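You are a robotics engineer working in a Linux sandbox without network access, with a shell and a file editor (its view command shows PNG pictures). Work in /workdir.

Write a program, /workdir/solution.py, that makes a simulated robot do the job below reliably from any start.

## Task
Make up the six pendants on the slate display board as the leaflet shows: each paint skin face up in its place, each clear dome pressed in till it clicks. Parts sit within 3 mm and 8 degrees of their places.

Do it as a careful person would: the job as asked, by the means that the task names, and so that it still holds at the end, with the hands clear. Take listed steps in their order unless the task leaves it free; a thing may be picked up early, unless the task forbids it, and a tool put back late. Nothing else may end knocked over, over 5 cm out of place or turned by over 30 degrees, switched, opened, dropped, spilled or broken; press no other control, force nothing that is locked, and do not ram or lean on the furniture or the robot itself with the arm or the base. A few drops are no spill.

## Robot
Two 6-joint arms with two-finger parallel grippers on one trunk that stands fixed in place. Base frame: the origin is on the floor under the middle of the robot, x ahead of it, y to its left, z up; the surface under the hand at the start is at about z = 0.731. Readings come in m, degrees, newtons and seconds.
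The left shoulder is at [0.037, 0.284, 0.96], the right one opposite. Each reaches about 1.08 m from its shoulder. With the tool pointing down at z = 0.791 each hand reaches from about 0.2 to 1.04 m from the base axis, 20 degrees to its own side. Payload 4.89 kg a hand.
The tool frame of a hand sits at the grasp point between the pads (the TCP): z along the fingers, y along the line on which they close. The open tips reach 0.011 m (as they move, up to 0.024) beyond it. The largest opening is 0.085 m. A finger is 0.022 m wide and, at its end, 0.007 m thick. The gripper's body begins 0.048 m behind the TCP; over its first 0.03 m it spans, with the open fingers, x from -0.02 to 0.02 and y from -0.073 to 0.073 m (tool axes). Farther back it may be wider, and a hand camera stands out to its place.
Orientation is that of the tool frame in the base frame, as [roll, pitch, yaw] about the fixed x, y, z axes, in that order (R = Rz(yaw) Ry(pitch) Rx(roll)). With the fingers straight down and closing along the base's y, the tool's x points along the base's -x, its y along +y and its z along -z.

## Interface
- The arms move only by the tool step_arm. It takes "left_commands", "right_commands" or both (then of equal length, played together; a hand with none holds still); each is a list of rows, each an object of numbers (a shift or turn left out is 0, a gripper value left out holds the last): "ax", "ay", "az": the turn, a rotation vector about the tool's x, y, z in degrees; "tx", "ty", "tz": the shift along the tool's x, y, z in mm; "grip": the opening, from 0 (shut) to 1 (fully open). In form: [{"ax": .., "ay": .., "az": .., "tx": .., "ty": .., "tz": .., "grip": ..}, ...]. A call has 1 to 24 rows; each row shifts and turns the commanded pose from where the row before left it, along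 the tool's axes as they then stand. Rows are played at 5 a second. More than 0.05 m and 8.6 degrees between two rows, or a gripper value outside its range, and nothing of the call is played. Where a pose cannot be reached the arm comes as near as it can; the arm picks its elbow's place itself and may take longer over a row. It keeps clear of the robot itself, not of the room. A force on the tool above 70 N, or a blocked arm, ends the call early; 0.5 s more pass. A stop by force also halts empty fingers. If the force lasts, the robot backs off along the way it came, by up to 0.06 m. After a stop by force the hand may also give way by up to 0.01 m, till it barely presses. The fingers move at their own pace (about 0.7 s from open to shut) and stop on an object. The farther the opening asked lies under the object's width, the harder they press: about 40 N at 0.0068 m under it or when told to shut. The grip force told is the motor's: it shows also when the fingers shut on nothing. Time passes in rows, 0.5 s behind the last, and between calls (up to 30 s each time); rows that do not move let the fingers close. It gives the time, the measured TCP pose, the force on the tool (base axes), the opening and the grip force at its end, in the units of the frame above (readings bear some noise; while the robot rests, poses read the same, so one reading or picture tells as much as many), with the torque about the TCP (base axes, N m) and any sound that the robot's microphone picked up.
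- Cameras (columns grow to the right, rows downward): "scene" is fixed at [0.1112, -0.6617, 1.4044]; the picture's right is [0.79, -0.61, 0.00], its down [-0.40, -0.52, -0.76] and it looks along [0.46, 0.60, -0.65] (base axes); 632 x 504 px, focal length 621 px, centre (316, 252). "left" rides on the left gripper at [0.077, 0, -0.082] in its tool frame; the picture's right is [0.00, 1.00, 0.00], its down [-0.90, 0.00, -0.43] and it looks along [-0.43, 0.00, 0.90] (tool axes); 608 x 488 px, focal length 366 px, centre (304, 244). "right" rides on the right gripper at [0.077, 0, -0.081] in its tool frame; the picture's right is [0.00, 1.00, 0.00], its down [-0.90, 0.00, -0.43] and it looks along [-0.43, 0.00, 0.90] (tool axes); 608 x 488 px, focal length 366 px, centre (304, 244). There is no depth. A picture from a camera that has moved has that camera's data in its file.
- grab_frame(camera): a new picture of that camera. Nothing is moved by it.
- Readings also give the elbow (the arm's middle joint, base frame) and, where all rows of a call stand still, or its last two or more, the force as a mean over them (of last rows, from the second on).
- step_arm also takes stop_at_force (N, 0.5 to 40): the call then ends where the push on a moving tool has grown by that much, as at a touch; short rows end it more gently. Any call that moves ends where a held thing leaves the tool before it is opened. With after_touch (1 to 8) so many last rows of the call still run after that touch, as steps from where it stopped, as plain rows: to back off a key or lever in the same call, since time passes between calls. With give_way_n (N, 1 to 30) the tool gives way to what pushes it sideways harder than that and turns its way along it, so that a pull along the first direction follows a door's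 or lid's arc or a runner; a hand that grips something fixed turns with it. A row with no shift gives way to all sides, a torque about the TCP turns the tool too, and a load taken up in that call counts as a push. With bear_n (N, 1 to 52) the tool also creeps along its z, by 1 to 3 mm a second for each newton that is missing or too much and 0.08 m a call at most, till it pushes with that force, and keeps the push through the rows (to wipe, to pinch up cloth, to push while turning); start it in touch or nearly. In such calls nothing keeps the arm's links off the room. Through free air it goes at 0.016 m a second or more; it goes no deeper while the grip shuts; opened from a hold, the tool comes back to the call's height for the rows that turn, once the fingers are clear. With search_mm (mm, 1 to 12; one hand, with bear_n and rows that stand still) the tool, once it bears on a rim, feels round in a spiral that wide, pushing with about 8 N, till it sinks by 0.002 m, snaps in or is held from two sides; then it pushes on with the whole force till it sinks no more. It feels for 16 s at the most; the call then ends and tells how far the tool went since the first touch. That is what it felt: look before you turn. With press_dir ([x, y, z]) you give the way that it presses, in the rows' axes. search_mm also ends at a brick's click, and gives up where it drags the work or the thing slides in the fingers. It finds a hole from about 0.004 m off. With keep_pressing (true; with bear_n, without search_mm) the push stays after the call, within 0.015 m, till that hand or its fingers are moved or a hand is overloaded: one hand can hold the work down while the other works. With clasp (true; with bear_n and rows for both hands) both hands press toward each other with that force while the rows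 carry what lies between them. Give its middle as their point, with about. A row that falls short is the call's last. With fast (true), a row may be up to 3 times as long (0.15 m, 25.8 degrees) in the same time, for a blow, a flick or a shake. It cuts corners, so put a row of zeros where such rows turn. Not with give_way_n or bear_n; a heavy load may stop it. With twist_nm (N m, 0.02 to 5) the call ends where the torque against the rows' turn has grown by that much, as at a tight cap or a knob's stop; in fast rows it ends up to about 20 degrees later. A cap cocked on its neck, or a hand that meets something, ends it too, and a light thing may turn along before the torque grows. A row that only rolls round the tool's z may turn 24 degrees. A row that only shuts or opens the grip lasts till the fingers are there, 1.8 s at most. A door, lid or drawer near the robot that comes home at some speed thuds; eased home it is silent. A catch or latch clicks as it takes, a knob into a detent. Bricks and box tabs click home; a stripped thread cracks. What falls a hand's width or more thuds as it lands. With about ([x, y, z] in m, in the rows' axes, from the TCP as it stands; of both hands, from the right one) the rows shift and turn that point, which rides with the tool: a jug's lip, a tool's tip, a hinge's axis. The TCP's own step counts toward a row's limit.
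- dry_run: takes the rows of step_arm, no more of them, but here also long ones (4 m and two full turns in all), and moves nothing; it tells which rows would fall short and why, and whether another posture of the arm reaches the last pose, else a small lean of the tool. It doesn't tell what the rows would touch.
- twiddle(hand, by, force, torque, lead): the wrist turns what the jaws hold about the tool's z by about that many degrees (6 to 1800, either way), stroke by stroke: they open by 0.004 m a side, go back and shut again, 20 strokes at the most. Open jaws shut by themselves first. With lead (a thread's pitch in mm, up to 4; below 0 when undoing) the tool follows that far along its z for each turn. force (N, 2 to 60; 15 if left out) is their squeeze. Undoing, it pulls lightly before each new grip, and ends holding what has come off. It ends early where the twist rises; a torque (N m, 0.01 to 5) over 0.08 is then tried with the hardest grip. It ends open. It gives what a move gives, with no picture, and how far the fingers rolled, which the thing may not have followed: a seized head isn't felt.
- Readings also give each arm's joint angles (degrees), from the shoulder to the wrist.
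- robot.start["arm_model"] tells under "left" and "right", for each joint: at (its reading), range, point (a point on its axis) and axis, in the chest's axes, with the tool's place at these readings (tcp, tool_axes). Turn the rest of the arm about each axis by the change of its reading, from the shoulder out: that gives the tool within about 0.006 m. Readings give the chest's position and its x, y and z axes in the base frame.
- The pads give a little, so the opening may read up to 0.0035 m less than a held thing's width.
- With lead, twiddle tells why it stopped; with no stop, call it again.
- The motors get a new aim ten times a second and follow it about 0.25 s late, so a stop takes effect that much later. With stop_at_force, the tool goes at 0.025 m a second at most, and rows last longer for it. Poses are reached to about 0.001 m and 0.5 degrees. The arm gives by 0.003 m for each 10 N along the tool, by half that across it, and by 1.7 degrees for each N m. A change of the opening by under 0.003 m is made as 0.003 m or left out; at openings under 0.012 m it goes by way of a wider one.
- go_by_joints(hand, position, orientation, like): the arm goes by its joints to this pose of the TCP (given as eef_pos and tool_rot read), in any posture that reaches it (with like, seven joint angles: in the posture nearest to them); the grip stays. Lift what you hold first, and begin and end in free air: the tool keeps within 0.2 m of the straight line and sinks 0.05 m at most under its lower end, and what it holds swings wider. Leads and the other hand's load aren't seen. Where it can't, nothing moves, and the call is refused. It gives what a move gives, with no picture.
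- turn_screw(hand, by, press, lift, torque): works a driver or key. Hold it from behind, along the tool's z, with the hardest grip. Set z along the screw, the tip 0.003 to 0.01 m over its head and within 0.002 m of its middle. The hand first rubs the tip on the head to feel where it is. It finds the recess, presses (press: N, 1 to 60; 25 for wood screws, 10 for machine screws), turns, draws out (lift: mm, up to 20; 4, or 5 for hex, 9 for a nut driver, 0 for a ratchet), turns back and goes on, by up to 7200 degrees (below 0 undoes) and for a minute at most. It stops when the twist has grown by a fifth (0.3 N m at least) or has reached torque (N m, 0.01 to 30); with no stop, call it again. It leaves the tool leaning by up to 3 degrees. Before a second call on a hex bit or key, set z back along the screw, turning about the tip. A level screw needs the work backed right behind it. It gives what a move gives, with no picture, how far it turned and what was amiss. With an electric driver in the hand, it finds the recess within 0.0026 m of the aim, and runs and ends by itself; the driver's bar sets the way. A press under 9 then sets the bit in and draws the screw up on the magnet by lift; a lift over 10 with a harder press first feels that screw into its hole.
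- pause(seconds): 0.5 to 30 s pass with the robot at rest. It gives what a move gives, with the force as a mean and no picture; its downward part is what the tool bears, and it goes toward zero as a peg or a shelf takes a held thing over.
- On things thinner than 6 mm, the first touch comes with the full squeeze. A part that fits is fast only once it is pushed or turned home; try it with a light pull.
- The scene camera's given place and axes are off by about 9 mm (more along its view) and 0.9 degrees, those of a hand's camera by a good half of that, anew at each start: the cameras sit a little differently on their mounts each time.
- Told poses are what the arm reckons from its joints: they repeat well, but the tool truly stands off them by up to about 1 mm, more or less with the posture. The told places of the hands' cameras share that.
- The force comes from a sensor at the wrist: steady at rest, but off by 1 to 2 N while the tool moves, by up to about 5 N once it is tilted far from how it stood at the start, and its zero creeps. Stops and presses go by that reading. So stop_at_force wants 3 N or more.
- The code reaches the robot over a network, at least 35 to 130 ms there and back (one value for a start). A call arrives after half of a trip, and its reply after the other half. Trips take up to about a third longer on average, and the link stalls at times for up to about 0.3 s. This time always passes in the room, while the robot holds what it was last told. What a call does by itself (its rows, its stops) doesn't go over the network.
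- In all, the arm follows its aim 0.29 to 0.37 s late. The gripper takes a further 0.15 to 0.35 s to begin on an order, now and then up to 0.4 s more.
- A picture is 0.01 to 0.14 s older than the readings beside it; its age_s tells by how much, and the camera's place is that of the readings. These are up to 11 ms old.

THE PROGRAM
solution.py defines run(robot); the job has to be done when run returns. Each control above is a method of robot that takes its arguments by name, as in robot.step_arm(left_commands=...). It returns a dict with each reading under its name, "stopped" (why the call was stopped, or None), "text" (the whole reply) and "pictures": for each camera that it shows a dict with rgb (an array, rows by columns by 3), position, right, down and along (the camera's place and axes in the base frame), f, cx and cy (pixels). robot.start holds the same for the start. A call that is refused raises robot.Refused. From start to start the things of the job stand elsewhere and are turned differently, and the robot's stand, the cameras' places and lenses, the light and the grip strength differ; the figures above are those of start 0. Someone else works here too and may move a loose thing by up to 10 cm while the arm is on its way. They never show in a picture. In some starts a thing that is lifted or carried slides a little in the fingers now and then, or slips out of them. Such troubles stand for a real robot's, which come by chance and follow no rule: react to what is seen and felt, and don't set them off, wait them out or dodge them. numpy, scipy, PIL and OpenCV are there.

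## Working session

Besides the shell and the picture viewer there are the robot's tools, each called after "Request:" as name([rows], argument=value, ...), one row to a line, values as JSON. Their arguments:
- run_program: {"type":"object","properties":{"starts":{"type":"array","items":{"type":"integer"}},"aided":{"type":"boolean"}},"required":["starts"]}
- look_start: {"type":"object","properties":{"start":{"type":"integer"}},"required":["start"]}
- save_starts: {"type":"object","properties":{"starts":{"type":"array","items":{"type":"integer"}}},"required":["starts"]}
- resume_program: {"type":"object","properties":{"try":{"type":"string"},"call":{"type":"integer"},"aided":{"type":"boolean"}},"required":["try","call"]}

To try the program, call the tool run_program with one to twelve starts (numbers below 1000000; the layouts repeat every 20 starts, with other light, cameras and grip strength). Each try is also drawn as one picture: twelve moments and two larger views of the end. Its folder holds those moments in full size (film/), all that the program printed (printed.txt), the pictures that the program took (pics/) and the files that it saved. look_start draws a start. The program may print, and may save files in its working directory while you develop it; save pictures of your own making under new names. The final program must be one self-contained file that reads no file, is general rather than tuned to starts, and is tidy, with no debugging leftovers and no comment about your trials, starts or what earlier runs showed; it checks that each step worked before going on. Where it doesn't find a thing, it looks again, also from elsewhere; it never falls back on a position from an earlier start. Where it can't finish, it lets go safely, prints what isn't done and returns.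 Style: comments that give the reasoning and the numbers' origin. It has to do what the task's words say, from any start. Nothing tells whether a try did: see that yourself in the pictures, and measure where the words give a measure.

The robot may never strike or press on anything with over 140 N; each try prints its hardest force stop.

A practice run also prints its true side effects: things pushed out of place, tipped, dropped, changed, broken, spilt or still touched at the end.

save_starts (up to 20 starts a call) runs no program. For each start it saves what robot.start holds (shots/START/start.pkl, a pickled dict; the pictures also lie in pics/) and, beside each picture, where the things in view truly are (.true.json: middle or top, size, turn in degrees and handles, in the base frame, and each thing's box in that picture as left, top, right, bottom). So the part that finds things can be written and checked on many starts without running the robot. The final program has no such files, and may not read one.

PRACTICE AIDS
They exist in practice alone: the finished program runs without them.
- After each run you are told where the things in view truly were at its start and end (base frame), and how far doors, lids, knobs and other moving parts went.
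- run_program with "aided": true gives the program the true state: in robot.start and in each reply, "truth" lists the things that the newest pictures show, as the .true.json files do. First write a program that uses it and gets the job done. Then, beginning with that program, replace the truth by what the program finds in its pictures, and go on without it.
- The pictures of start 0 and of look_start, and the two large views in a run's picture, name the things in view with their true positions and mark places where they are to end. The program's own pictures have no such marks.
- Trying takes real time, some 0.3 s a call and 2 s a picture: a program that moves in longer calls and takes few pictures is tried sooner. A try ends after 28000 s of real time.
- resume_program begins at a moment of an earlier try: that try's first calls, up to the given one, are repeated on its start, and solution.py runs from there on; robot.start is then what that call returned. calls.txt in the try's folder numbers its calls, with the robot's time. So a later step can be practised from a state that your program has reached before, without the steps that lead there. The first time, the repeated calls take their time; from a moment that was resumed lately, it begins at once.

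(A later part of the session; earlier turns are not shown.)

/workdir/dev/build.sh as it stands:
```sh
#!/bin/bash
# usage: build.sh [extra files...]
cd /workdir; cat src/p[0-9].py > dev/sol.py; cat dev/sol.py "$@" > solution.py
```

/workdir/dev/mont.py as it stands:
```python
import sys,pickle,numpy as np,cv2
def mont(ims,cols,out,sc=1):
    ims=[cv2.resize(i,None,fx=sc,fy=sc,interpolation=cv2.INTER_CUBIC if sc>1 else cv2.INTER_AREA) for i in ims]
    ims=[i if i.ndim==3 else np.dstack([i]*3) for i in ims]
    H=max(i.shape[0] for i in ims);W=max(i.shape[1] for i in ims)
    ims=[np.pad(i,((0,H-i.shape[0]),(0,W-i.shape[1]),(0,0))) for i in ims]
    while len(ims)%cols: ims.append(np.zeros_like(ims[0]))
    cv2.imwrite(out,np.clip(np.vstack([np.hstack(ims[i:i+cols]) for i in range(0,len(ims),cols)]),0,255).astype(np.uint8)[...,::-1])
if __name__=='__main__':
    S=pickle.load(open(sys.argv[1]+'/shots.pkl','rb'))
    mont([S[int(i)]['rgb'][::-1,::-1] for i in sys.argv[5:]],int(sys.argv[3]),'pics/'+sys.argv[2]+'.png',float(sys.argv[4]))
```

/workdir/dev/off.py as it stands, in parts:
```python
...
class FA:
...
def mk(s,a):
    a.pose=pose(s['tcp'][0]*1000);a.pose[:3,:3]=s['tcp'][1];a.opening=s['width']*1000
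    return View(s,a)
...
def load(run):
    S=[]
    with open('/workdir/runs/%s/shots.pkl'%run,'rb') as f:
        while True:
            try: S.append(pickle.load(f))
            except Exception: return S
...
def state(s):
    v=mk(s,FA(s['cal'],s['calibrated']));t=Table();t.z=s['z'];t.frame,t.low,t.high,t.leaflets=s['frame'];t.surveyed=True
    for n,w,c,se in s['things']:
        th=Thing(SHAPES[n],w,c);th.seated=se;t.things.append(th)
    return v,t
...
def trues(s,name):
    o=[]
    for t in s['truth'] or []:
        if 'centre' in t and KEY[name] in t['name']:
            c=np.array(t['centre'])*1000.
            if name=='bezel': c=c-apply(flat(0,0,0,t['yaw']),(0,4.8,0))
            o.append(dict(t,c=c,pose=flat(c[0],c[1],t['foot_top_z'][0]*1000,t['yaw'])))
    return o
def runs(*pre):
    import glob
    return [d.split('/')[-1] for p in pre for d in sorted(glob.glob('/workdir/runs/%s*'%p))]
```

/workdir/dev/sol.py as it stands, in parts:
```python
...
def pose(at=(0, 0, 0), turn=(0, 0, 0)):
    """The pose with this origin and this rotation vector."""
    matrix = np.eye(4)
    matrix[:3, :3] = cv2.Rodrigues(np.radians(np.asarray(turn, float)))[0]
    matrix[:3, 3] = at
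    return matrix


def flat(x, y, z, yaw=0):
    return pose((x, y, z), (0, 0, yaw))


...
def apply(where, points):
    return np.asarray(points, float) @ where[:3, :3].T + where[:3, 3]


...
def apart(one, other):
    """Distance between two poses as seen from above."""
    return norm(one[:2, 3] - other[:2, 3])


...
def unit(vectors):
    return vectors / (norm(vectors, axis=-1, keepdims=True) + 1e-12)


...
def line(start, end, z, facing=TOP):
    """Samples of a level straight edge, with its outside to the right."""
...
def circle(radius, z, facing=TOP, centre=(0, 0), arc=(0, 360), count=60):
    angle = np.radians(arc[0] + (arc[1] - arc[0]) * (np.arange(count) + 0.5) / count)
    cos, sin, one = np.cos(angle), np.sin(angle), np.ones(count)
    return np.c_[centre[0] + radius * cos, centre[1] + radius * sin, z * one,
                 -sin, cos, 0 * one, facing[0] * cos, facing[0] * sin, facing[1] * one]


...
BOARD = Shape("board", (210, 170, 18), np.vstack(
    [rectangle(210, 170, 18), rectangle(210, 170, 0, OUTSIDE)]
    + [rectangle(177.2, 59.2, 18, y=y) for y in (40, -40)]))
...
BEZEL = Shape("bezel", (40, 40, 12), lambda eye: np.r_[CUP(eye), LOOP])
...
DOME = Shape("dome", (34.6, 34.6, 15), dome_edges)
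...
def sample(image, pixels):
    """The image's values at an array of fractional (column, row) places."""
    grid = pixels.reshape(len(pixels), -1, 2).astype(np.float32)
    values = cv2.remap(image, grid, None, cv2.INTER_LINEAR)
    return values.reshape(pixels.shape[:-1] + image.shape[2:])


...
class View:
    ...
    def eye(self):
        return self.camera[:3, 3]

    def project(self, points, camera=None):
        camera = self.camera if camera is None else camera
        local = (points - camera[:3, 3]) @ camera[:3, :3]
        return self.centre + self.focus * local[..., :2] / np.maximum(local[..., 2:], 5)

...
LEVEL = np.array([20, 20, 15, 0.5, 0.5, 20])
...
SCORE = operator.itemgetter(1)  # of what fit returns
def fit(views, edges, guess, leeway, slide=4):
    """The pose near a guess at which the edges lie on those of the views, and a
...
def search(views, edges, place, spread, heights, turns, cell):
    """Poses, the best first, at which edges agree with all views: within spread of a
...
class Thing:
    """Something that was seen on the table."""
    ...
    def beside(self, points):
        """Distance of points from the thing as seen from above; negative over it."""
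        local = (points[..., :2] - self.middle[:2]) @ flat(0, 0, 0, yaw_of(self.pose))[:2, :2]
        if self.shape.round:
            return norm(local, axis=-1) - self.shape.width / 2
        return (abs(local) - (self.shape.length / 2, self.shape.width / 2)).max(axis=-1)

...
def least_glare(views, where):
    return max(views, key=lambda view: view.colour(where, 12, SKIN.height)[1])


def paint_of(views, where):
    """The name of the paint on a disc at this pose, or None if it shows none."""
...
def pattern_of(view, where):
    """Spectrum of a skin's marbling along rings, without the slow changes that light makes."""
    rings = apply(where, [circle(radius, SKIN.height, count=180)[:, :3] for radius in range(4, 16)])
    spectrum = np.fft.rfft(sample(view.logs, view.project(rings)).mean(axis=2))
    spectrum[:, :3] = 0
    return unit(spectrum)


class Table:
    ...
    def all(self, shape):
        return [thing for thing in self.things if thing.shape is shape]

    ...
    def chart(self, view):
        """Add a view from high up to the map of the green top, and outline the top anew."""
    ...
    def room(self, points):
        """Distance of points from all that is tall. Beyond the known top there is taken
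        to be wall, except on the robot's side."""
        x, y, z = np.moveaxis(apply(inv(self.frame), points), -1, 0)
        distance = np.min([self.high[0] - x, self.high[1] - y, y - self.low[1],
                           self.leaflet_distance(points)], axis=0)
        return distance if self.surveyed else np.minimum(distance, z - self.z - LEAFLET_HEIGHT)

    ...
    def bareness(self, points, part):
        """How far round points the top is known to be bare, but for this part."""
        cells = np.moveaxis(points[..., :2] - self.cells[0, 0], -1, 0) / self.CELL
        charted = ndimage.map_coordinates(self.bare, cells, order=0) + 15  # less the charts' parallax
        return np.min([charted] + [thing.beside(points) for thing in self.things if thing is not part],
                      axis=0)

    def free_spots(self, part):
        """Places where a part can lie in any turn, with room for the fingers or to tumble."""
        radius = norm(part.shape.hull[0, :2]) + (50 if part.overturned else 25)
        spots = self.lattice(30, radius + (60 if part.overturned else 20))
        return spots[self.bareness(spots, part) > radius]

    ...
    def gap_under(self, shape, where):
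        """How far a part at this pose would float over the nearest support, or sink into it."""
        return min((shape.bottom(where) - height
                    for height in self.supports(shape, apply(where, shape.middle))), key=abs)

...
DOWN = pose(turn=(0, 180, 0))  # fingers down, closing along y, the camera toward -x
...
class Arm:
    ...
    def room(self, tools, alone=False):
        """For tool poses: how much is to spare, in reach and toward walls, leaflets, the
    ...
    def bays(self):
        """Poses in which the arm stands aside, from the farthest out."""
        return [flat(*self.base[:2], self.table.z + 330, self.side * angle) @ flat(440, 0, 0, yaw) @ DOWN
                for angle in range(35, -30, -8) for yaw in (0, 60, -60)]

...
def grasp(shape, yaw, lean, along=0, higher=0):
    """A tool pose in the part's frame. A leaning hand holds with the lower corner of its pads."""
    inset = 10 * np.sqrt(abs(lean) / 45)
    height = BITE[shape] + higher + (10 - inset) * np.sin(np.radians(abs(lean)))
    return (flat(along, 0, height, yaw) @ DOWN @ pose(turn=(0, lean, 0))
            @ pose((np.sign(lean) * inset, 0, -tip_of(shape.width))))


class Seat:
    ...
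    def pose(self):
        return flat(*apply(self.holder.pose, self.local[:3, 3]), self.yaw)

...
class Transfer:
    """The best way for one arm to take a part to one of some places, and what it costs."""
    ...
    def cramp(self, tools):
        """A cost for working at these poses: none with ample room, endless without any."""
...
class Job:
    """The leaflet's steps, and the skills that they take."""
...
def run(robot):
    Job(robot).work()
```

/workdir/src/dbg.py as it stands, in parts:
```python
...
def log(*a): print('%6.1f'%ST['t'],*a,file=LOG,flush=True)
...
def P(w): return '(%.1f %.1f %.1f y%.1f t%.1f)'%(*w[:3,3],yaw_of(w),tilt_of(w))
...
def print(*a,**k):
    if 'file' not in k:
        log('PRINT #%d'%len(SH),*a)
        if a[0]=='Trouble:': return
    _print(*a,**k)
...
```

```bash
cd /workdir; grep -E '^ *[0-9]+\.[0-9] ' runs/021_start207/log.txt | grep -v -e hold -e picked -e calibrate -e lower -e LOC -e "pick " -e LAID | cut -c1-130 | tail -n +33; cd dev; ./build.sh; cat >> off.py <<'E'
class FR:
    Refused=ValueError
    def __init__(s,n): s.start=pickle.load(open('/workdir/shots/%d/start.pkl'%(n%20),'rb'))
def job(run,i,S=None):
    S=S or load(run);j=Job(FR(int(run.split('start')[1])));v,t=state(S[i]);keep=t.frame,t.low,t.high
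    for s in S[:i]:
        if s['why'].endswith('survey') or 'survey/sweep' in s['why']:
            cal=[x['cal'] for x in S if x['hand']==s['hand']][-1];t.chart(mk(s,FA(cal,True)))
    t.frame,t.low,t.high=keep;j.table=j.arm.table=j.arm.other.table=t;j.board.part=t.all(BOARD)[0]
    for a in (j.arm,j.arm.other):
        B=a.bays();a.bay=a.pose=a.aim=[b for b,r in zip(B,a.room(B)) if r>10][0]
    for seat in j.seats:
        if seat.parent.part:
            for th in t.all(seat.shape):
                if th.seated and apart(th.pose,seat.pose)<8: seat.part=th
    return j
E
cat > t44.py <<'E'
from off import *
j=job('021_start207',36);t=j.table
p=Thing(BEZEL,flat(620,400,t.z+12)@DOWN);t.things=[x for x in t.things if apart(x.pose,p.pose)>30]
b=t.bareness(t.cells,p);im=np.dstack([np.clip(b*2,0,255),t.green*160,t.seen*90]).astype(np.uint8)
S=t.free_spots(p);print(len(S))
for s in S:
    c=[np.min(Transfer.cramp(type('T',(),dict(arm=a,part=p,BULGES=Transfer.BULGES)),np.array([flat(*s,y)@grasp(BEZEL,0,l) for y in range(0,360,30)])))<np.inf for l in (65,-50) for a in(j.arm,j.arm.other)]
    i,k=((s[:2]-t.cells[0,0])/5).astype(int);im[i-1:i+2,k-1:k+2]=(255,255,255) if c[0] or c[1] else (0,0,255) if c[2] or c[3] else (0,0,0)
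mont([np.ascontiguousarray(im[::-1,::-1][60:300,60:500])],1,'/workdir/pics/a.png',2.5)
E
python t44.py
```

```text
 716.9 examine #78 (660.7 -329.3 741.7 y-6.0 t0.0) level True 
 716.9 find === dome of the green pendant try 0 #79 (569.0 -133.3 749.4 y0.0 t0.1)
 723.2 examine #80 (568.5 -133.7 747.7 y0.0 t0.0) level True 
 723.2 PLAN 23.2s (846.3 -36.3 756.7 y15.0 t180.0)
 781.5 examine #83 (847.8 -36.5 756.7 y180.0 t180.0) level True 
 781.5 PLAN 20.0s (793.7 -296.3 756.7 y165.0 t180.0)
 842.5 examine #86 (793.7 -297.3 741.7 y-0.0 t0.0) level True 
 842.5 find === green skin try 0 #87 (685.6 -3.6 760.7 y-0.0 t0.1)
 850.0 examine #88 (685.7 -3.3 760.7 y-91.5 t0.0) level True 
 850.0 PLAN 14.9s (846.4 -36.3 745.7 y-30.0 t180.0)
 898.1 examine #91 (846.4 -36.0 745.7 y153.0 t180.0) level True 
 898.1 PLAN 14.1s (918.9 -327.0 745.7 y138.0 t180.0)
 946.8 examine #94 (918.5 -327.1 741.7 y-45.0 t0.0) level True 
 946.8 find === dome of the blue pendant try 0 #95 (719.7 -227.3 740.9 y-0.0 t0.3)
 954.1 examine #96 (720.6 -227.6 756.7 y-35.9 t180.0) level True 
 954.1 PLAN 0.3s (653.9 167.9 766.7 y-50.8 t0.0)
1020.5 PRINT #103 Trouble: the part is no longer where it was seen
1020.5 END real 1013 cpu 458 pics 103
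317
```

View /workdir/pics/a.png

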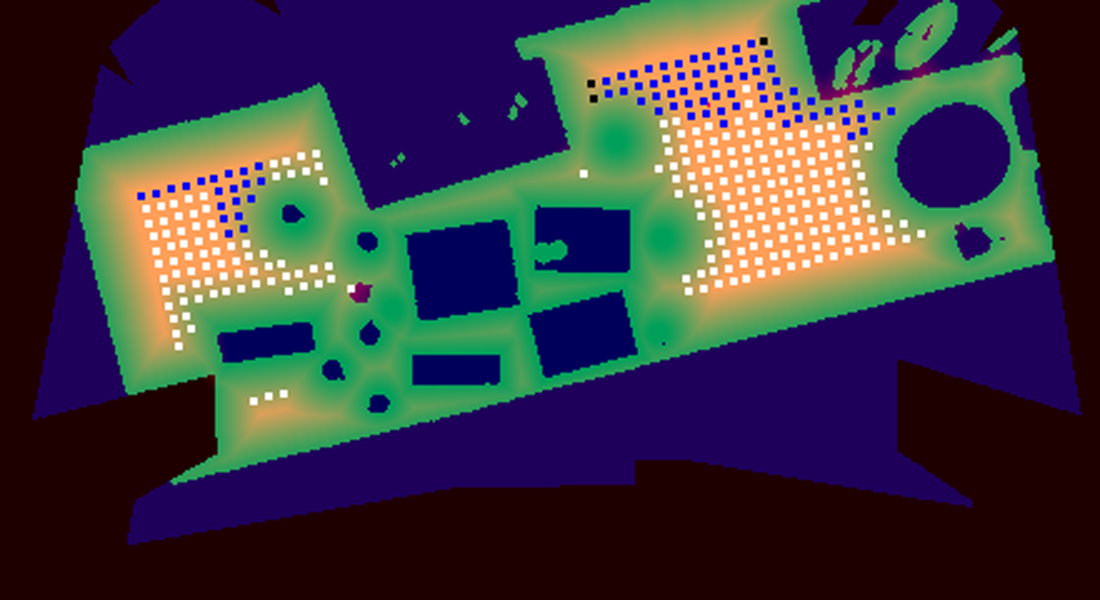

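```bash
cd /workdir/dev; cat > mkset.py <<'E'
from off import *
import re
# all successful examine pairs -> sets/RUN.pkl
import os;os.makedirs('sets',exist_ok=True)
for r in runs(*sys.argv[1:]):
    S=load(r);out=[];name=None
    for l in open('/workdir/runs/%s/log.txt'%r):
        if '===' in l: name=[n for n in('strip','bezel','skin','dome') if n in l][0]
        m=re.search(r'examine #(\d+) \((\S+) (\S+) (\S+) y(\S+) t(\S+)\) level (\w+)',l)
        if m:
            j=int(m[1]);out.append((r[-3:],j,name,np.array([float(m[k]) for k in range(2,7)]),m[7]=='True',S[j-1],S[j]))
    pickle.dump(out,open('sets/%s.pkl'%r,'wb'));del S
E
python mkset.py 016 017 018 021; cat >> off.py <<'E'
def cases(name,*pre):
    import glob
    for p in pre or ('',):
        for f in sorted(glob.glob('sets/%s*'%p)):
            for c in pickle.load(open(f,'rb')):
                if c[2]==name: yield c
E
cat > t45.py <<'E'
from off import *
R=[]
for r,j,n,p,lv,a,b in cases('dome'):
    v,tb=state(b);V=[state(a)[0],v];mid=np.r_[p[:2],p[2]+(7.5 if p[4]<90 else -7.5)];o=[]
    for turn in (np.eye(4),DOWN):
        w,s=max((fit(V,DOME.edges,pose(mid+(0,0,dz))@turn@pose(-DOME.middle),LEVEL,5) for dz in (-5,0,5)),key=SCORE)
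        o+=[s,tb.gap_under(DOME,w)]
    R.append((r,j,*o,p[4],min(abs(t.beside(mid)) for t in tb.things if not t.shape.round),min(t.beside(mid) for t in tb.things if not t.shape.round)))
pickle.dump(R,open('t45.pkl','wb'))
import PIL.Image
im=np.full((600,1200,3),255,np.uint8)
for r,j,s0,g0,s1,g1,t,e,e2 in R:
    c=(255,0,0) if e<18 else (0,0,255) if e2<0 else (0,140,0)
    q=(int(400+g0*50),int(300-(s1-s0)*1000));cv2.circle(im,q,3,c,-1)
    if g0>1.5 or s1>s0-.01: cv2.putText(im,'%s#%d'%(r,j),(q[0]+4,q[1]),0,.33,c,1)
cv2.line(im,(0,300),(1200,300),(0,0,0))
for g in range(-6,16,2): cv2.putText(im,str(g),(400+g*50,590),0,.5,(0,0,0))
mont([im],1,'/workdir/pics/a.png',1)
E
python t45.py
```

```text
(no output)
```

View /workdir/pics/a.png

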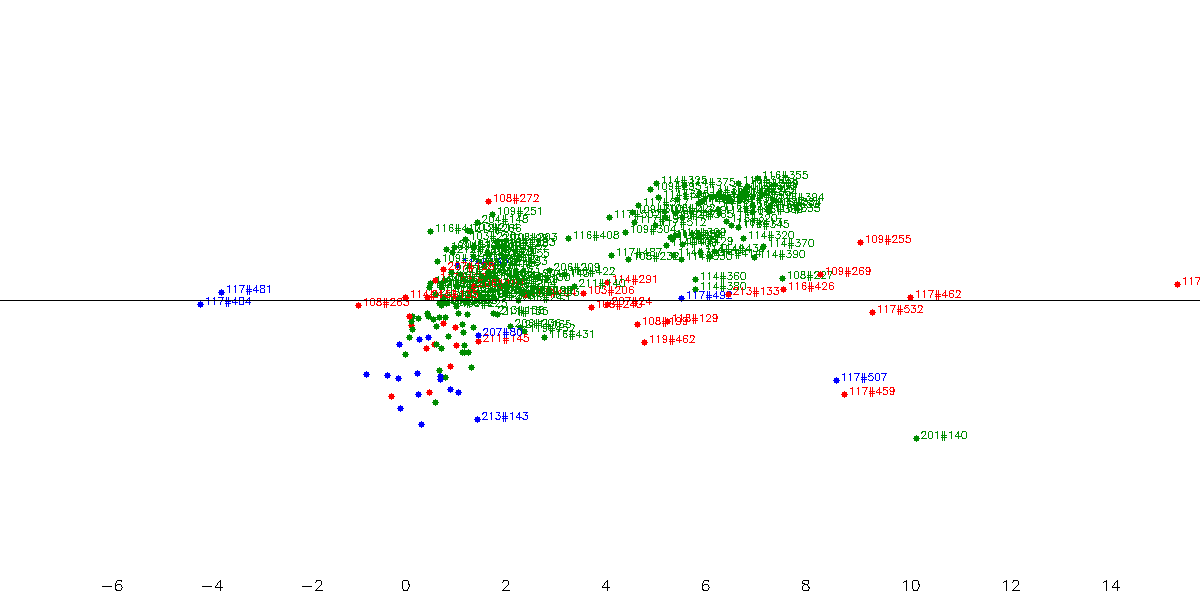

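```bash
cd /workdir/dev; cat > t46.py <<'E'
from off import *
want=[('108',272),('109',251),('116',408),('206',209),('116',431),('213',143),('207',52),('207',96),('201',140),('207',24),('117',302),('117',487),('109',304),('114',360),('108',227),('114',375),('116',355),('114',325),('109',255),('116',426)];I={}
for r,j,n,p,lv,a,b in cases('dome'):
    if (r,j) not in want: continue
    mid=np.r_[p[:2],p[2]+(7.5 if p[4]<90 else -7.5)];o=[]
    for s in (a,b):
        v=state(s)[0];c=v.project(mid);h=int(24*v.focus/norm(v.eye-mid))
        im=cv2.getRectSubPix(v.rgb,(2*h,2*h),tuple(c)).astype(float);m=np.median(im,axis=(0,1));im=np.clip(128+(im/m-1)*330,0,255).astype(np.uint8)
        im=cv2.resize(im,(160,160),interpolation=cv2.INTER_CUBIC);d=unit(v.project(mid+unit((v.eye-mid)*(1,1,0)))-c)
        cv2.circle(im,tuple((80+74*d).astype(int)),3,(255,0,0),-1)
        cv2.putText(im,'%s#%d %.0f'%(r,j,np.degrees(np.arccos(unit(v.eye-mid)[2]))),(2,12),0,.4,(255,255,0));o.append(im)
    I[r,j]=o
mont(sum([I[k] for k in want if k in I],[]),8,'/workdir/pics/a.png',1)
E
python t46.py
```

```text
(no output)
```

View /workdir/pics/a.png

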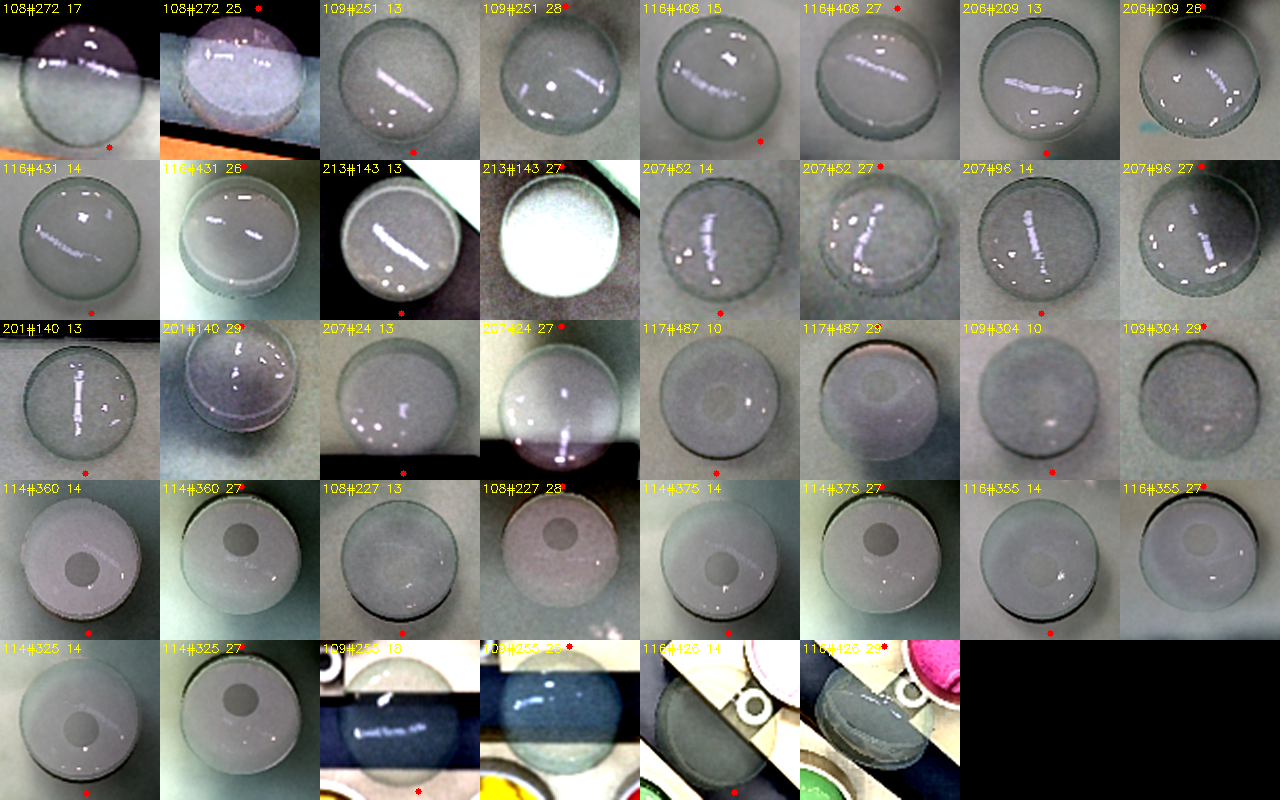

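```bash
cd /workdir/dev; cat > t47.py <<'E'
from off import *
R0={(r[0],r[1]):r for r in pickle.load(open('t45.pkl','rb'))};R=[]
def feats(V,mid):
    G=[];D=[]
    for v in V:
        g=v.logs.mean(2);c=v.project(mid);rad=17.3*v.focus/apply(inv(v.camera),mid)[2]
        h=int(rad*1.3);p=cv2.getRectSubPix(g,(2*h+1,2*h+1),tuple(c));yy,xx=np.mgrid[-h:h+1,-h:h+1];rr=np.hypot(xx,yy)/rad
        k=cv2.getStructuringElement(cv2.MORPH_ELLIPSE,(7,7))
        top=cv2.morphologyEx(p,cv2.MORPH_TOPHAT,k);bl=cv2.morphologyEx(p,cv2.MORPH_BLACKHAT,k)
        G.append(np.percentile(top[rr<.8],97)-np.percentile(bl[rr<.8],80))
        d=unit(v.project(mid+unit((v.eye-mid)*(1,1,0)))-c);a=np.arctan2(d[1],d[0])
        def rim(a0): return np.median([sample(bl,np.array([[h+rad*q*np.cos(t),h+rad*q*np.sin(t)] for q in np.arange(.7,1.25,.02)])).max() for t in a0+np.radians(np.arange(-40,41,8))])
        D.append(rim(a)-rim(a+np.pi))
    return G,D
for r,j,n,p,lv,a,b in cases('dome'):
    V=[state(a)[0],state(b)[0]];mid=np.r_[p[:2],p[2]+(7.5 if p[4]<90 else -7.5)]
    R.append((R0[r,j],*feats(V,mid)))
im=np.full((600,1200,3),255,np.uint8)
for (r,j,s0,g0,s1,g1,t,e,e2),G,D in R:
    fl=g0>3.8 and e>18 and (r,j)!=('201',140)
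    c=(255,0,0) if e<18 else (0,0,255) if e2<0 else (0,140,0)
    q=(int(50+min(.5,max(G))*2000),int(400-np.clip(np.mean(D),-.19,.38)*1000));cv2.circle(im,q,5 if fl else 3,c,1 if fl else -1)
    if (max(G)<.1)!=fl: cv2.putText(im,'%s#%d'%(r,j),(q[0]+4,q[1]),0,.36,c,1)
cv2.line(im,(0,400),(1200,400),(0,0,0))
for g in np.arange(0,.5,.05): cv2.putText(im,'%.2f'%g,(int(40+g*2000),590),0,.5,(0,0,0))
mont([im],1,'/workdir/pics/a.png',1)
E
python t47.py
```

```text
(no output)
```

View /workdir/pics/a.png

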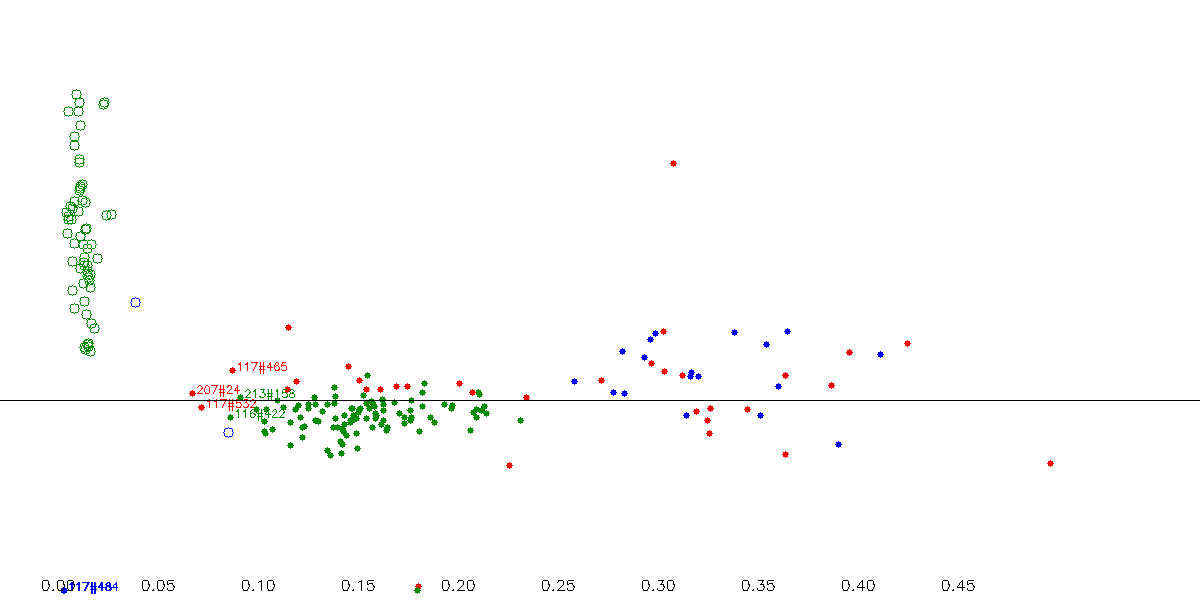

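```bash
cd /workdir/dev; cat > t48.py <<'E'
from off import *
I=[];P={}
for r,j,n,p,lv,a,b in cases('skin','021','017','018_start205'):
    v,tb=state(b);V=[state(a)[0],v];z=p[2]-(4 if p[4]>90 else 0)
    if 8<p[4]<172: continue
    w=flat(*p[:2],z);c=paint_of(V,w);k=(r,c);v=least_glare(V,w);pt=pattern_of(v,w)
    if k in P:
        f=lambda pt:[np.fft.irfft((q*P[k].conj()).sum(0),360).max()*180/12 for q in(pt,pt.conj())]
        print(r,j,c,np.array(f(pt)),np.array(f(pattern_of(V[v is V[0]],w))),[t['tilt'] for t in trues(b,'skin') if c and c in t['name']],end=' | ')
    else: P[k]=pt
    if r=='207' and j<80 or r=='116' and c=='green':
        for v in V:
            h=int(22*v.focus/norm(v.eye-w[:3,3]));im=cv2.resize(cv2.getRectSubPix(v.rgb,(2*h,2*h),tuple(v.project(w[:3,3]))),(160,160),interpolation=cv2.INTER_CUBIC);cv2.putText(im,'%s#%d'%(r,j),(2,12),0,.4,(255,255,255));I.append(im)
mont(I,8,'/workdir/pics/a.png',1)
E
python t48.py
```

```text
207 44 red [0.15 0.2 ] [0.24 0.16] [180] | 207 47 red [0.2 0.3] [0.15 0.24] [] | 207 75 yellow [0.19 0.16] [0.13 0.1 ] [] | 207 78 yellow [0.85 0.19] [0.95 0.18] [] | 207 91 green [0.92 0.25] [0.9  0.24] [] | 207 94 green [0.92 0.24] [0.85 0.17] [] | 108 149 red [0.93 0.23] [0.94 0.22] [0] | 108 167 green [0.9  0.27] [0.53 0.26] [0] | 108 192 pink [0.98 0.49] [0.95 0.49] [0] | 109 196 red [0.93 0.23] [0.93 0.21] [0] | 109 207 yellow [0.84 0.24] [0.86 0.26] [0] | 109 237 purple [0.91 0.43] [0.32 0.28] [0] | 114 170 green [0.99 0.22] [0.61 0.21] [0] | 114 173 green [0.97 0.21] [0.83 0.17] [0] | 114 176 green [0.89 0.2 ] [0.83 0.17] [0] | 114 178 green [0.9  0.24] [0.86 0.29] [0] | 114 181 green [0.93 0.23] [0.86 0.3 ] [0] | 114 184 green [0.95 0.23] [0.87 0.3 ] [0] | 114 187 green [0.9  0.23] [0.87 0.31] [0] | 114 190 green [0.89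 0.23] [0.87 0.3 ] [0] | 114 193 green [0.94 0.24] [0.87 0.3 ] [0] | 114 205 blue [0.98 0.22] [0.87 0.2 ] [0] | 114 277 purple [0.82 0.35] [0.88 0.37] [0] | 116 195 red [0.45 0.19] [0.86 0.18] [0] | 116 211 yellow [0.96 0.21] [0.88 0.19] [0] | 116 216 yellow [0.62 0.24] [0.81 0.23] [0] | 116 226 green [0.25 0.32] [0.23 0.19] [180] | 116 229 green [0.54 0.57] [0.37 0.43] [180] | 116 239 blue [0.99 0.19] [0.93 0.2 ] [0] | 116 242 blue [0.85 0.18] [0.6  0.24] [0] | 116 245 blue [0.99 0.21] [0.93 0.23] [0] | 116 248 blue [0.97 0.21] [0.95 0.19] [0] | 116 251 blue [0.99 0.2 ] [0.95 0.19] [0] | 116 254 blue [0.99 0.2 ] [0.94 0.19] [0] | 116 257 blue [0.99 0.19] [0.93 0.19] [0] | 116 260 blue [0.88 0.2 ] [0.64 0.25] [0] | 116 263 blue [0.99 0.2 ] [0.91 0.22] [0] | 116 271 purple [0.97 0.36] [0.95 0.41] [0] | 116 275 purple [0.71 0.44] [0.93 0.35] [0] | 116 286 pink [0.97 0.5 ] [0.98 0.46] [0] | 116 291 pink [0.95 0.42] [0.93 0.42] [0] | 116 296 pink [0.85 0.52] [0.96 0.42] [0] | 117 423 red [0.91 0.21] [0.92 0.22] [0] | 117 428 red [0.92 0.19] [0.94 0.21] [0] | 119 155 red [0.92 0.24] [0.67 0.19] [0] | 119 176 yellow [0.91 0.22] [0.93 0.17] [0] | 119 410 blue [0.24 0.33] [0.25 0.25] [0] | 119 413 blue [0.98 0.29] [0.92 0.23] [0] | 119 418 blue [0.83 0.23] [0.96 0.25] [0] | 119 441 pink [0.93 0.47] [0.91 0.43] [0] | 205 255 red [0.97 0.24] [0.69 0.23] [0] | 205 262 red [0.9  0.22] [0.83 0.17] [0] | 205 267 red [0.9  0.23] [0.91 0.23] [0] | 205 269 red [0.77 0.2 ] [0.56 0.22] [0] | 205 276 red [0.83 0.22] [0.65 0.16] [0] | 205 285 red [0.92 0.23] [0.91 0.24] [0] | 205 291 red [0.93 0.21] [0.9  0.23] [0] | 205 297 red [0.92 0.21] [0.78 0.2 ] [0] | 205 303 red [0.91 0.23] [0.87 0.24] [0] | 205 309 red [0.93 0.22] [0.91 0.24] [0] | 205 322 green [0.85 0.21] [0.95 0.26] [0] | 205 329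 green [0.88 0.2 ] [0.89 0.22] [0] | 205 336 green [0.89 0.2 ] [0.89 0.21] [0] | 205 343 green [0.88 0.18] [0.75 0.21] [0] | 205 352 green [0.92 0.24] [0.88 0.2 ] [0] | 205 358 green [0.97 0.27] [0.86 0.2 ] [0] | 205 364 green [0.95 0.24] [0.85 0.2 ] [0] | 205 370 green [0.92 0.24] [0.84 0.18] [0] | 205 376 green [0.91 0.23] [0.87 0.21] [0] | 
```

View /workdir/pics/a.png

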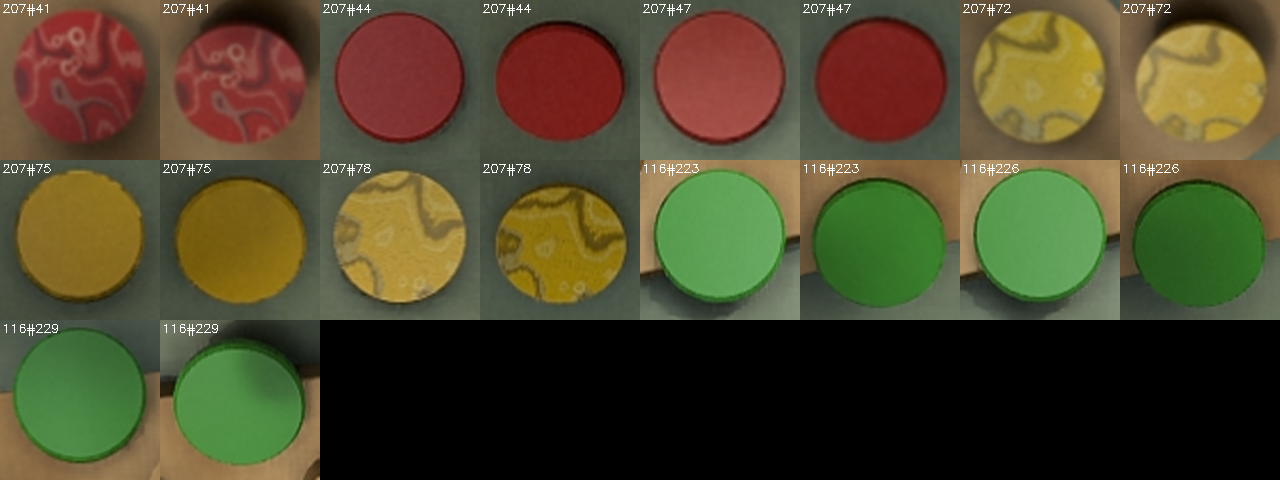

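```bash
cd /workdir; ls; wc -l src/*.py; cat src/p1.py
```

```text
bak
dev
pics
runs
shots
solution.py
src
start0
    80 src/dbg.py
    25 src/dbg_survey.py
   208 src/p1.py
   254 src/p2.py
   380 src/p3.py
   319 src/p4.py
   603 src/p5.py
    23 src/x_drop.py
    21 src/x_flip.py
    23 src/x_lean.py
    15 src/x_pairs.py
     7 src/x_probe.py
  1958 total
"""Make up the six pendants on the slate display board.

The hands map the table with their cameras, calibrate those on a thing of known
shape, and then follow the leaflet: strips, bezels, paint skins, domes. Each part
goes through one loop: find it, measure it, grip it, measure it in the fingers,
seat it by feel, and look whether it sits. What goes wrong on the way only sends
the part round that loop again.

Lengths are in mm, angles in degrees and forces in N. A pose is a 4 x 4 matrix,
in the base frame unless said otherwise.
"""
import itertools
import operator

import cv2
import numpy as np
from numpy.linalg import inv, norm
from scipy import ndimage
from scipy.spatial.transform import Rotation


# ------------------------------------------------------------------ geometry

def pose(at=(0, 0, 0), turn=(0, 0, 0)):
    """The pose with this origin and this rotation vector."""
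    matrix = np.eye(4)
    matrix[:3, :3] = cv2.Rodrigues(np.radians(np.asarray(turn, float)))[0]
    matrix[:3, 3] = at
    return matrix


def flat(x, y, z, yaw=0):
    return pose((x, y, z), (0, 0, yaw))


def raised(where, height):
    return pose((0, 0, height)) @ where


def apply(where, points):
    return np.asarray(points, float) @ where[:3, :3].T + where[:3, 3]


def offset(start, end):
    """Shift and rotation vector from one pose to another, in the axes of the first."""
    step = inv(start) @ end
    return np.r_[step[:3, 3], Rotation.from_matrix(step[:3, :3]).as_rotvec(degrees=True)]


def nudged(where, step):
    """The reverse of offset."""
    return where @ pose(step[:3], step[3:])


def apart(one, other):
    """Distance between two poses as seen from above."""
    return norm(one[:2, 3] - other[:2, 3])


def yaw_of(where):
    return np.degrees(np.arctan2(-where[0, 1], where[1, 1]))


def tilt_of(where):
    return np.degrees(np.arccos(np.clip(where[2, 2], -1, 1)))


def wrapped(angle):
    return (angle + 180) % 360 - 180


def unit(vectors):
    return vectors / (norm(vectors, axis=-1, keepdims=True) + 1e-12)


# -------------------------------------------------------------------- shapes
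# An edge is sampled as rows of point, tangent and facing; a sample can be seen
# from the side that it faces. A facing is given as (outward, upward).
# All sizes were measured on the kit, by fitting these edges to close pictures.

TOP, BOTTOM, OUTSIDE = (0, 1), (0, -1), (1, -0.15)
CORNERS = np.array([(-1, -1), (1, -1), (1, 1), (-1, 1)])
OVERHEAD = np.array([0, 0, 1000])


def line(start, end, z, facing=TOP):
    """Samples of a level straight edge, with its outside to the right."""
    start, end = np.array([*start, z], float), np.array([*end, z], float)
    count = max(3, int(norm(end - start) / 4))
    along = unit(end - start)
    points = start + np.outer((np.arange(count) + 0.5) / count, end - start)
    faces = [along[1] * facing[0], -along[0] * facing[0], facing[1]]
    return np.c_[points, np.tile([*along, *faces], (count, 1))]


def rectangle(length, width, z, facing=TOP, y=0):
    corners = CORNERS * (length / 2, width / 2) + (0, y)
    return np.vstack([line(corners[i - 1], corners[i], z, facing) for i in range(4)])


def circle(radius, z, facing=TOP, centre=(0, 0), arc=(0, 360), count=60):
    angle = np.radians(arc[0] + (arc[1] - arc[0]) * (np.arange(count) + 0.5) / count)
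    cos, sin, one = np.cos(angle), np.sin(angle), np.ones(count)
    return np.c_[centre[0] + radius * cos, centre[1] + radius * sin, z * one,
                 -sin, cos, 0 * one, facing[0] * cos, facing[0] * sin, facing[1] * one]


def flanks(radius, low, high, eye):
    """The straight sides of a cylinder's silhouette, which show unless it is seen end on."""
    aside = radius * unit(np.cross(eye, (0, 0, 1)))
    heights = np.arange(low + 1, high, 1.5) if abs(unit(eye)[2]) < 0.6 else []
    return np.reshape([(*(side * aside[:2]), z, 0, 0, 1, *eye) for side in (-1, 1) for z in heights],
                      (-1, 9))


def puck(radius, low, high, *details):
    """The edges of a short cylinder, as a function of the eye that they are seen from."""
    above = np.vstack([circle(radius, high), circle(radius, low, OUTSIDE), *details])
    below = np.vstack([circle(radius, low, BOTTOM), circle(radius, high, (1, 0.15))])
    return lambda eye: np.r_[above if eye[2] > high else below, flanks(radius, low, high, eye)]


def dome_edges(eye):
    """A dome is a cylinder, 8 high, under a flattened cap. Being clear, it shows little
    more than its silhouette and its foot, whose far side the glass draws in a little."""
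    sight = unit(eye - (0, 0, 6))
    across = unit(np.cross(sight, (1, 0.3, 0)))
    normals = circle(1, 0)[:, :2] @ [across, np.cross(sight, across)]
    normals, axes = normals[normals[:, 2] > 0], np.array([17.3, 17.3, 7])
    cap = np.c_[axes * unit(axes * normals) + (0, 0, 8), np.cross(sight, normals), sight + 0 * normals]
    facing = TOP if eye[2] > 0 else BOTTOM
    outer = np.degrees(np.arctan2(eye[1] * facing[1], eye[0] * facing[1]))
    return np.r_[cap, flanks(17.3, 0, 8, eye),
                 circle(17.3, 0, facing, arc=(outer - 90, outer + 90), count=30),
                 circle(16 if eye[2] > 0 else 17, 0, facing, arc=(outer + 110, outer + 250), count=16)]


def facing_edges(edges, where, eye):
    """Those samples of a thing's edges that face an eye."""
    eye = apply(inv(where), eye)
    edges = edges(eye) if callable(edges) else edges
    return edges[np.sum(edges[:, 6:] * (eye - edges[:, :3]), axis=1) > 0]


class Shape:
    """A kind of thing. Its origin lies in the middle of its foot. It is measured by its
    edges; the outline holds those on its top, by which it is picked out in a wide view."""

    def __init__(self, name, size, edges):
        self.name, self.edges = name, edges
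        self.length, self.width, self.height = size
        self.round = self.length == self.width
        self.middle = np.array([0, 0, self.height / 2])
        outline = edges(OVERHEAD) if callable(edges) else edges
        self.outline = outline[outline[:, 2] == self.height]
        if self.round:
            rim = circle(self.width / 2, 0, count=20)[:, :2]
        else:
            corners = CORNERS * size[:2] / 2
            rim = np.vstack([np.linspace(corners[i - 1], corners[i], 5, False) for i in range(4)])
        self.hull = np.array([(x, y, z) for x, y in rim for z in (0, self.height)])

    def bottom(self, where):
        """Height of the lowest point at a pose."""
        return apply(where, self.hull)[:, 2].min()

    def distance(self, points):
        """Signed distance of points, given in the shape's frame, from its solid hull."""
        beyond = abs(points - self.middle) - np.array([self.length, self.width, self.height]) / 2
        if self.round:
            beyond = np.stack([norm(points[..., :2], axis=-1) - self.width / 2, beyond[..., 2]], -1)
        return norm(np.maximum(beyond, 0), axis=-1) + np.minimum(beyond.max(axis=-1), 0)


# Seats in the frame of what holds them. Slots and loops point along +y.
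RECESSES = [flat(0, 40, 13), flat(0, -40, 13)]
POCKETS = [flat(x, -4, 10) for x in (-58, 0, 58)]
SKIN_SEAT, DOME_SEAT = flat(0, 0, 3.5), flat(0, 0, 7.3)

BOARD = Shape("board", (210, 170, 18), np.vstack(
    [rectangle(210, 170, 18), rectangle(210, 170, 0, OUTSIDE)]
    + [rectangle(177.2, 59.2, 18, y=y) for y in (40, -40)]))
STRIP = Shape("strip", (176, 58, 14), np.vstack(
    [line((-88, 29), (-88, -29), 14), line((-88, -29), (88, -29), 14), line((88, -29), (88, 29), 14)]
    + [line((min(88, x + 22), 29), (max(-88, x - 22), 29), 14) for x in (-87, -29, 29, 87)]
    + [circle(20.6, 14, centre=(x, -4), arc=(112, 428), count=30) for x in (-58, 0, 58)]
    + [line((x + side, 17), (x + side, 28), 14) for x in (-58, 0, 58) for side in (-6.25, 6.25)]))
LOOP = np.vstack([circle(radius, z, facing, (0, 24.4), arc, count)
                  for z, facing in ((4.3, TOP), (1, BOTTOM))
                  for radius, arc, count in ((5.3, (-20, 200), 12), (2.75, (0, 360), 10))])
HOLLOW = np.r_[circle(18.45, 12), circle(17.5, 3.5, (-1, 0))]
CUP = puck(20, 2, 12, HOLLOW)  # a bezel without its loop
BEZEL = Shape("bezel", (40, 40, 12), lambda eye: np.r_[CUP(eye), LOOP])
SKIN = Shape("skin", (34, 34, 4), puck(17, 0.6, 3.8))
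DOME = Shape("dome", (34.6, 34.6, 15), dome_edges)
REST = Shape("skin rest", (188, 124, 10),
             np.r_[rectangle(188, 124, 10), rectangle(188, 124, 0, OUTSIDE)])
MAT = Shape("mat", (199, 135, 6),
            np.r_[rectangle(199, 135, 6, (-1, 0)), rectangle(199, 135, 0, (1, 0))])
POST = Shape("post", (20, 20, 19), circle(10, 19))  # the skins lie on six of these
POSTS = [flat(x, y, 0) for x in (-62, 0, 62) for y in (-31, 31)]
LEAFLET_WIDTH, LEAFLET_DEPTH, LEAFLET_HEIGHT = 424, 165, 275  # a wedge that leans back by 30

# The leaflet's view from above, with the loops up: rows from the top, then from the left.
COLOURS = [("red", "yellow", "green"), ("blue", "purple", "pink")]
# Hue of each paint, and of the wooden rest, as the hand cameras show it.
HUES = {"red": 5, "yellow": 46, "green": 107, "blue": 225, "purple": 277, "pink": 347}
WOOD_HUE = 32
```

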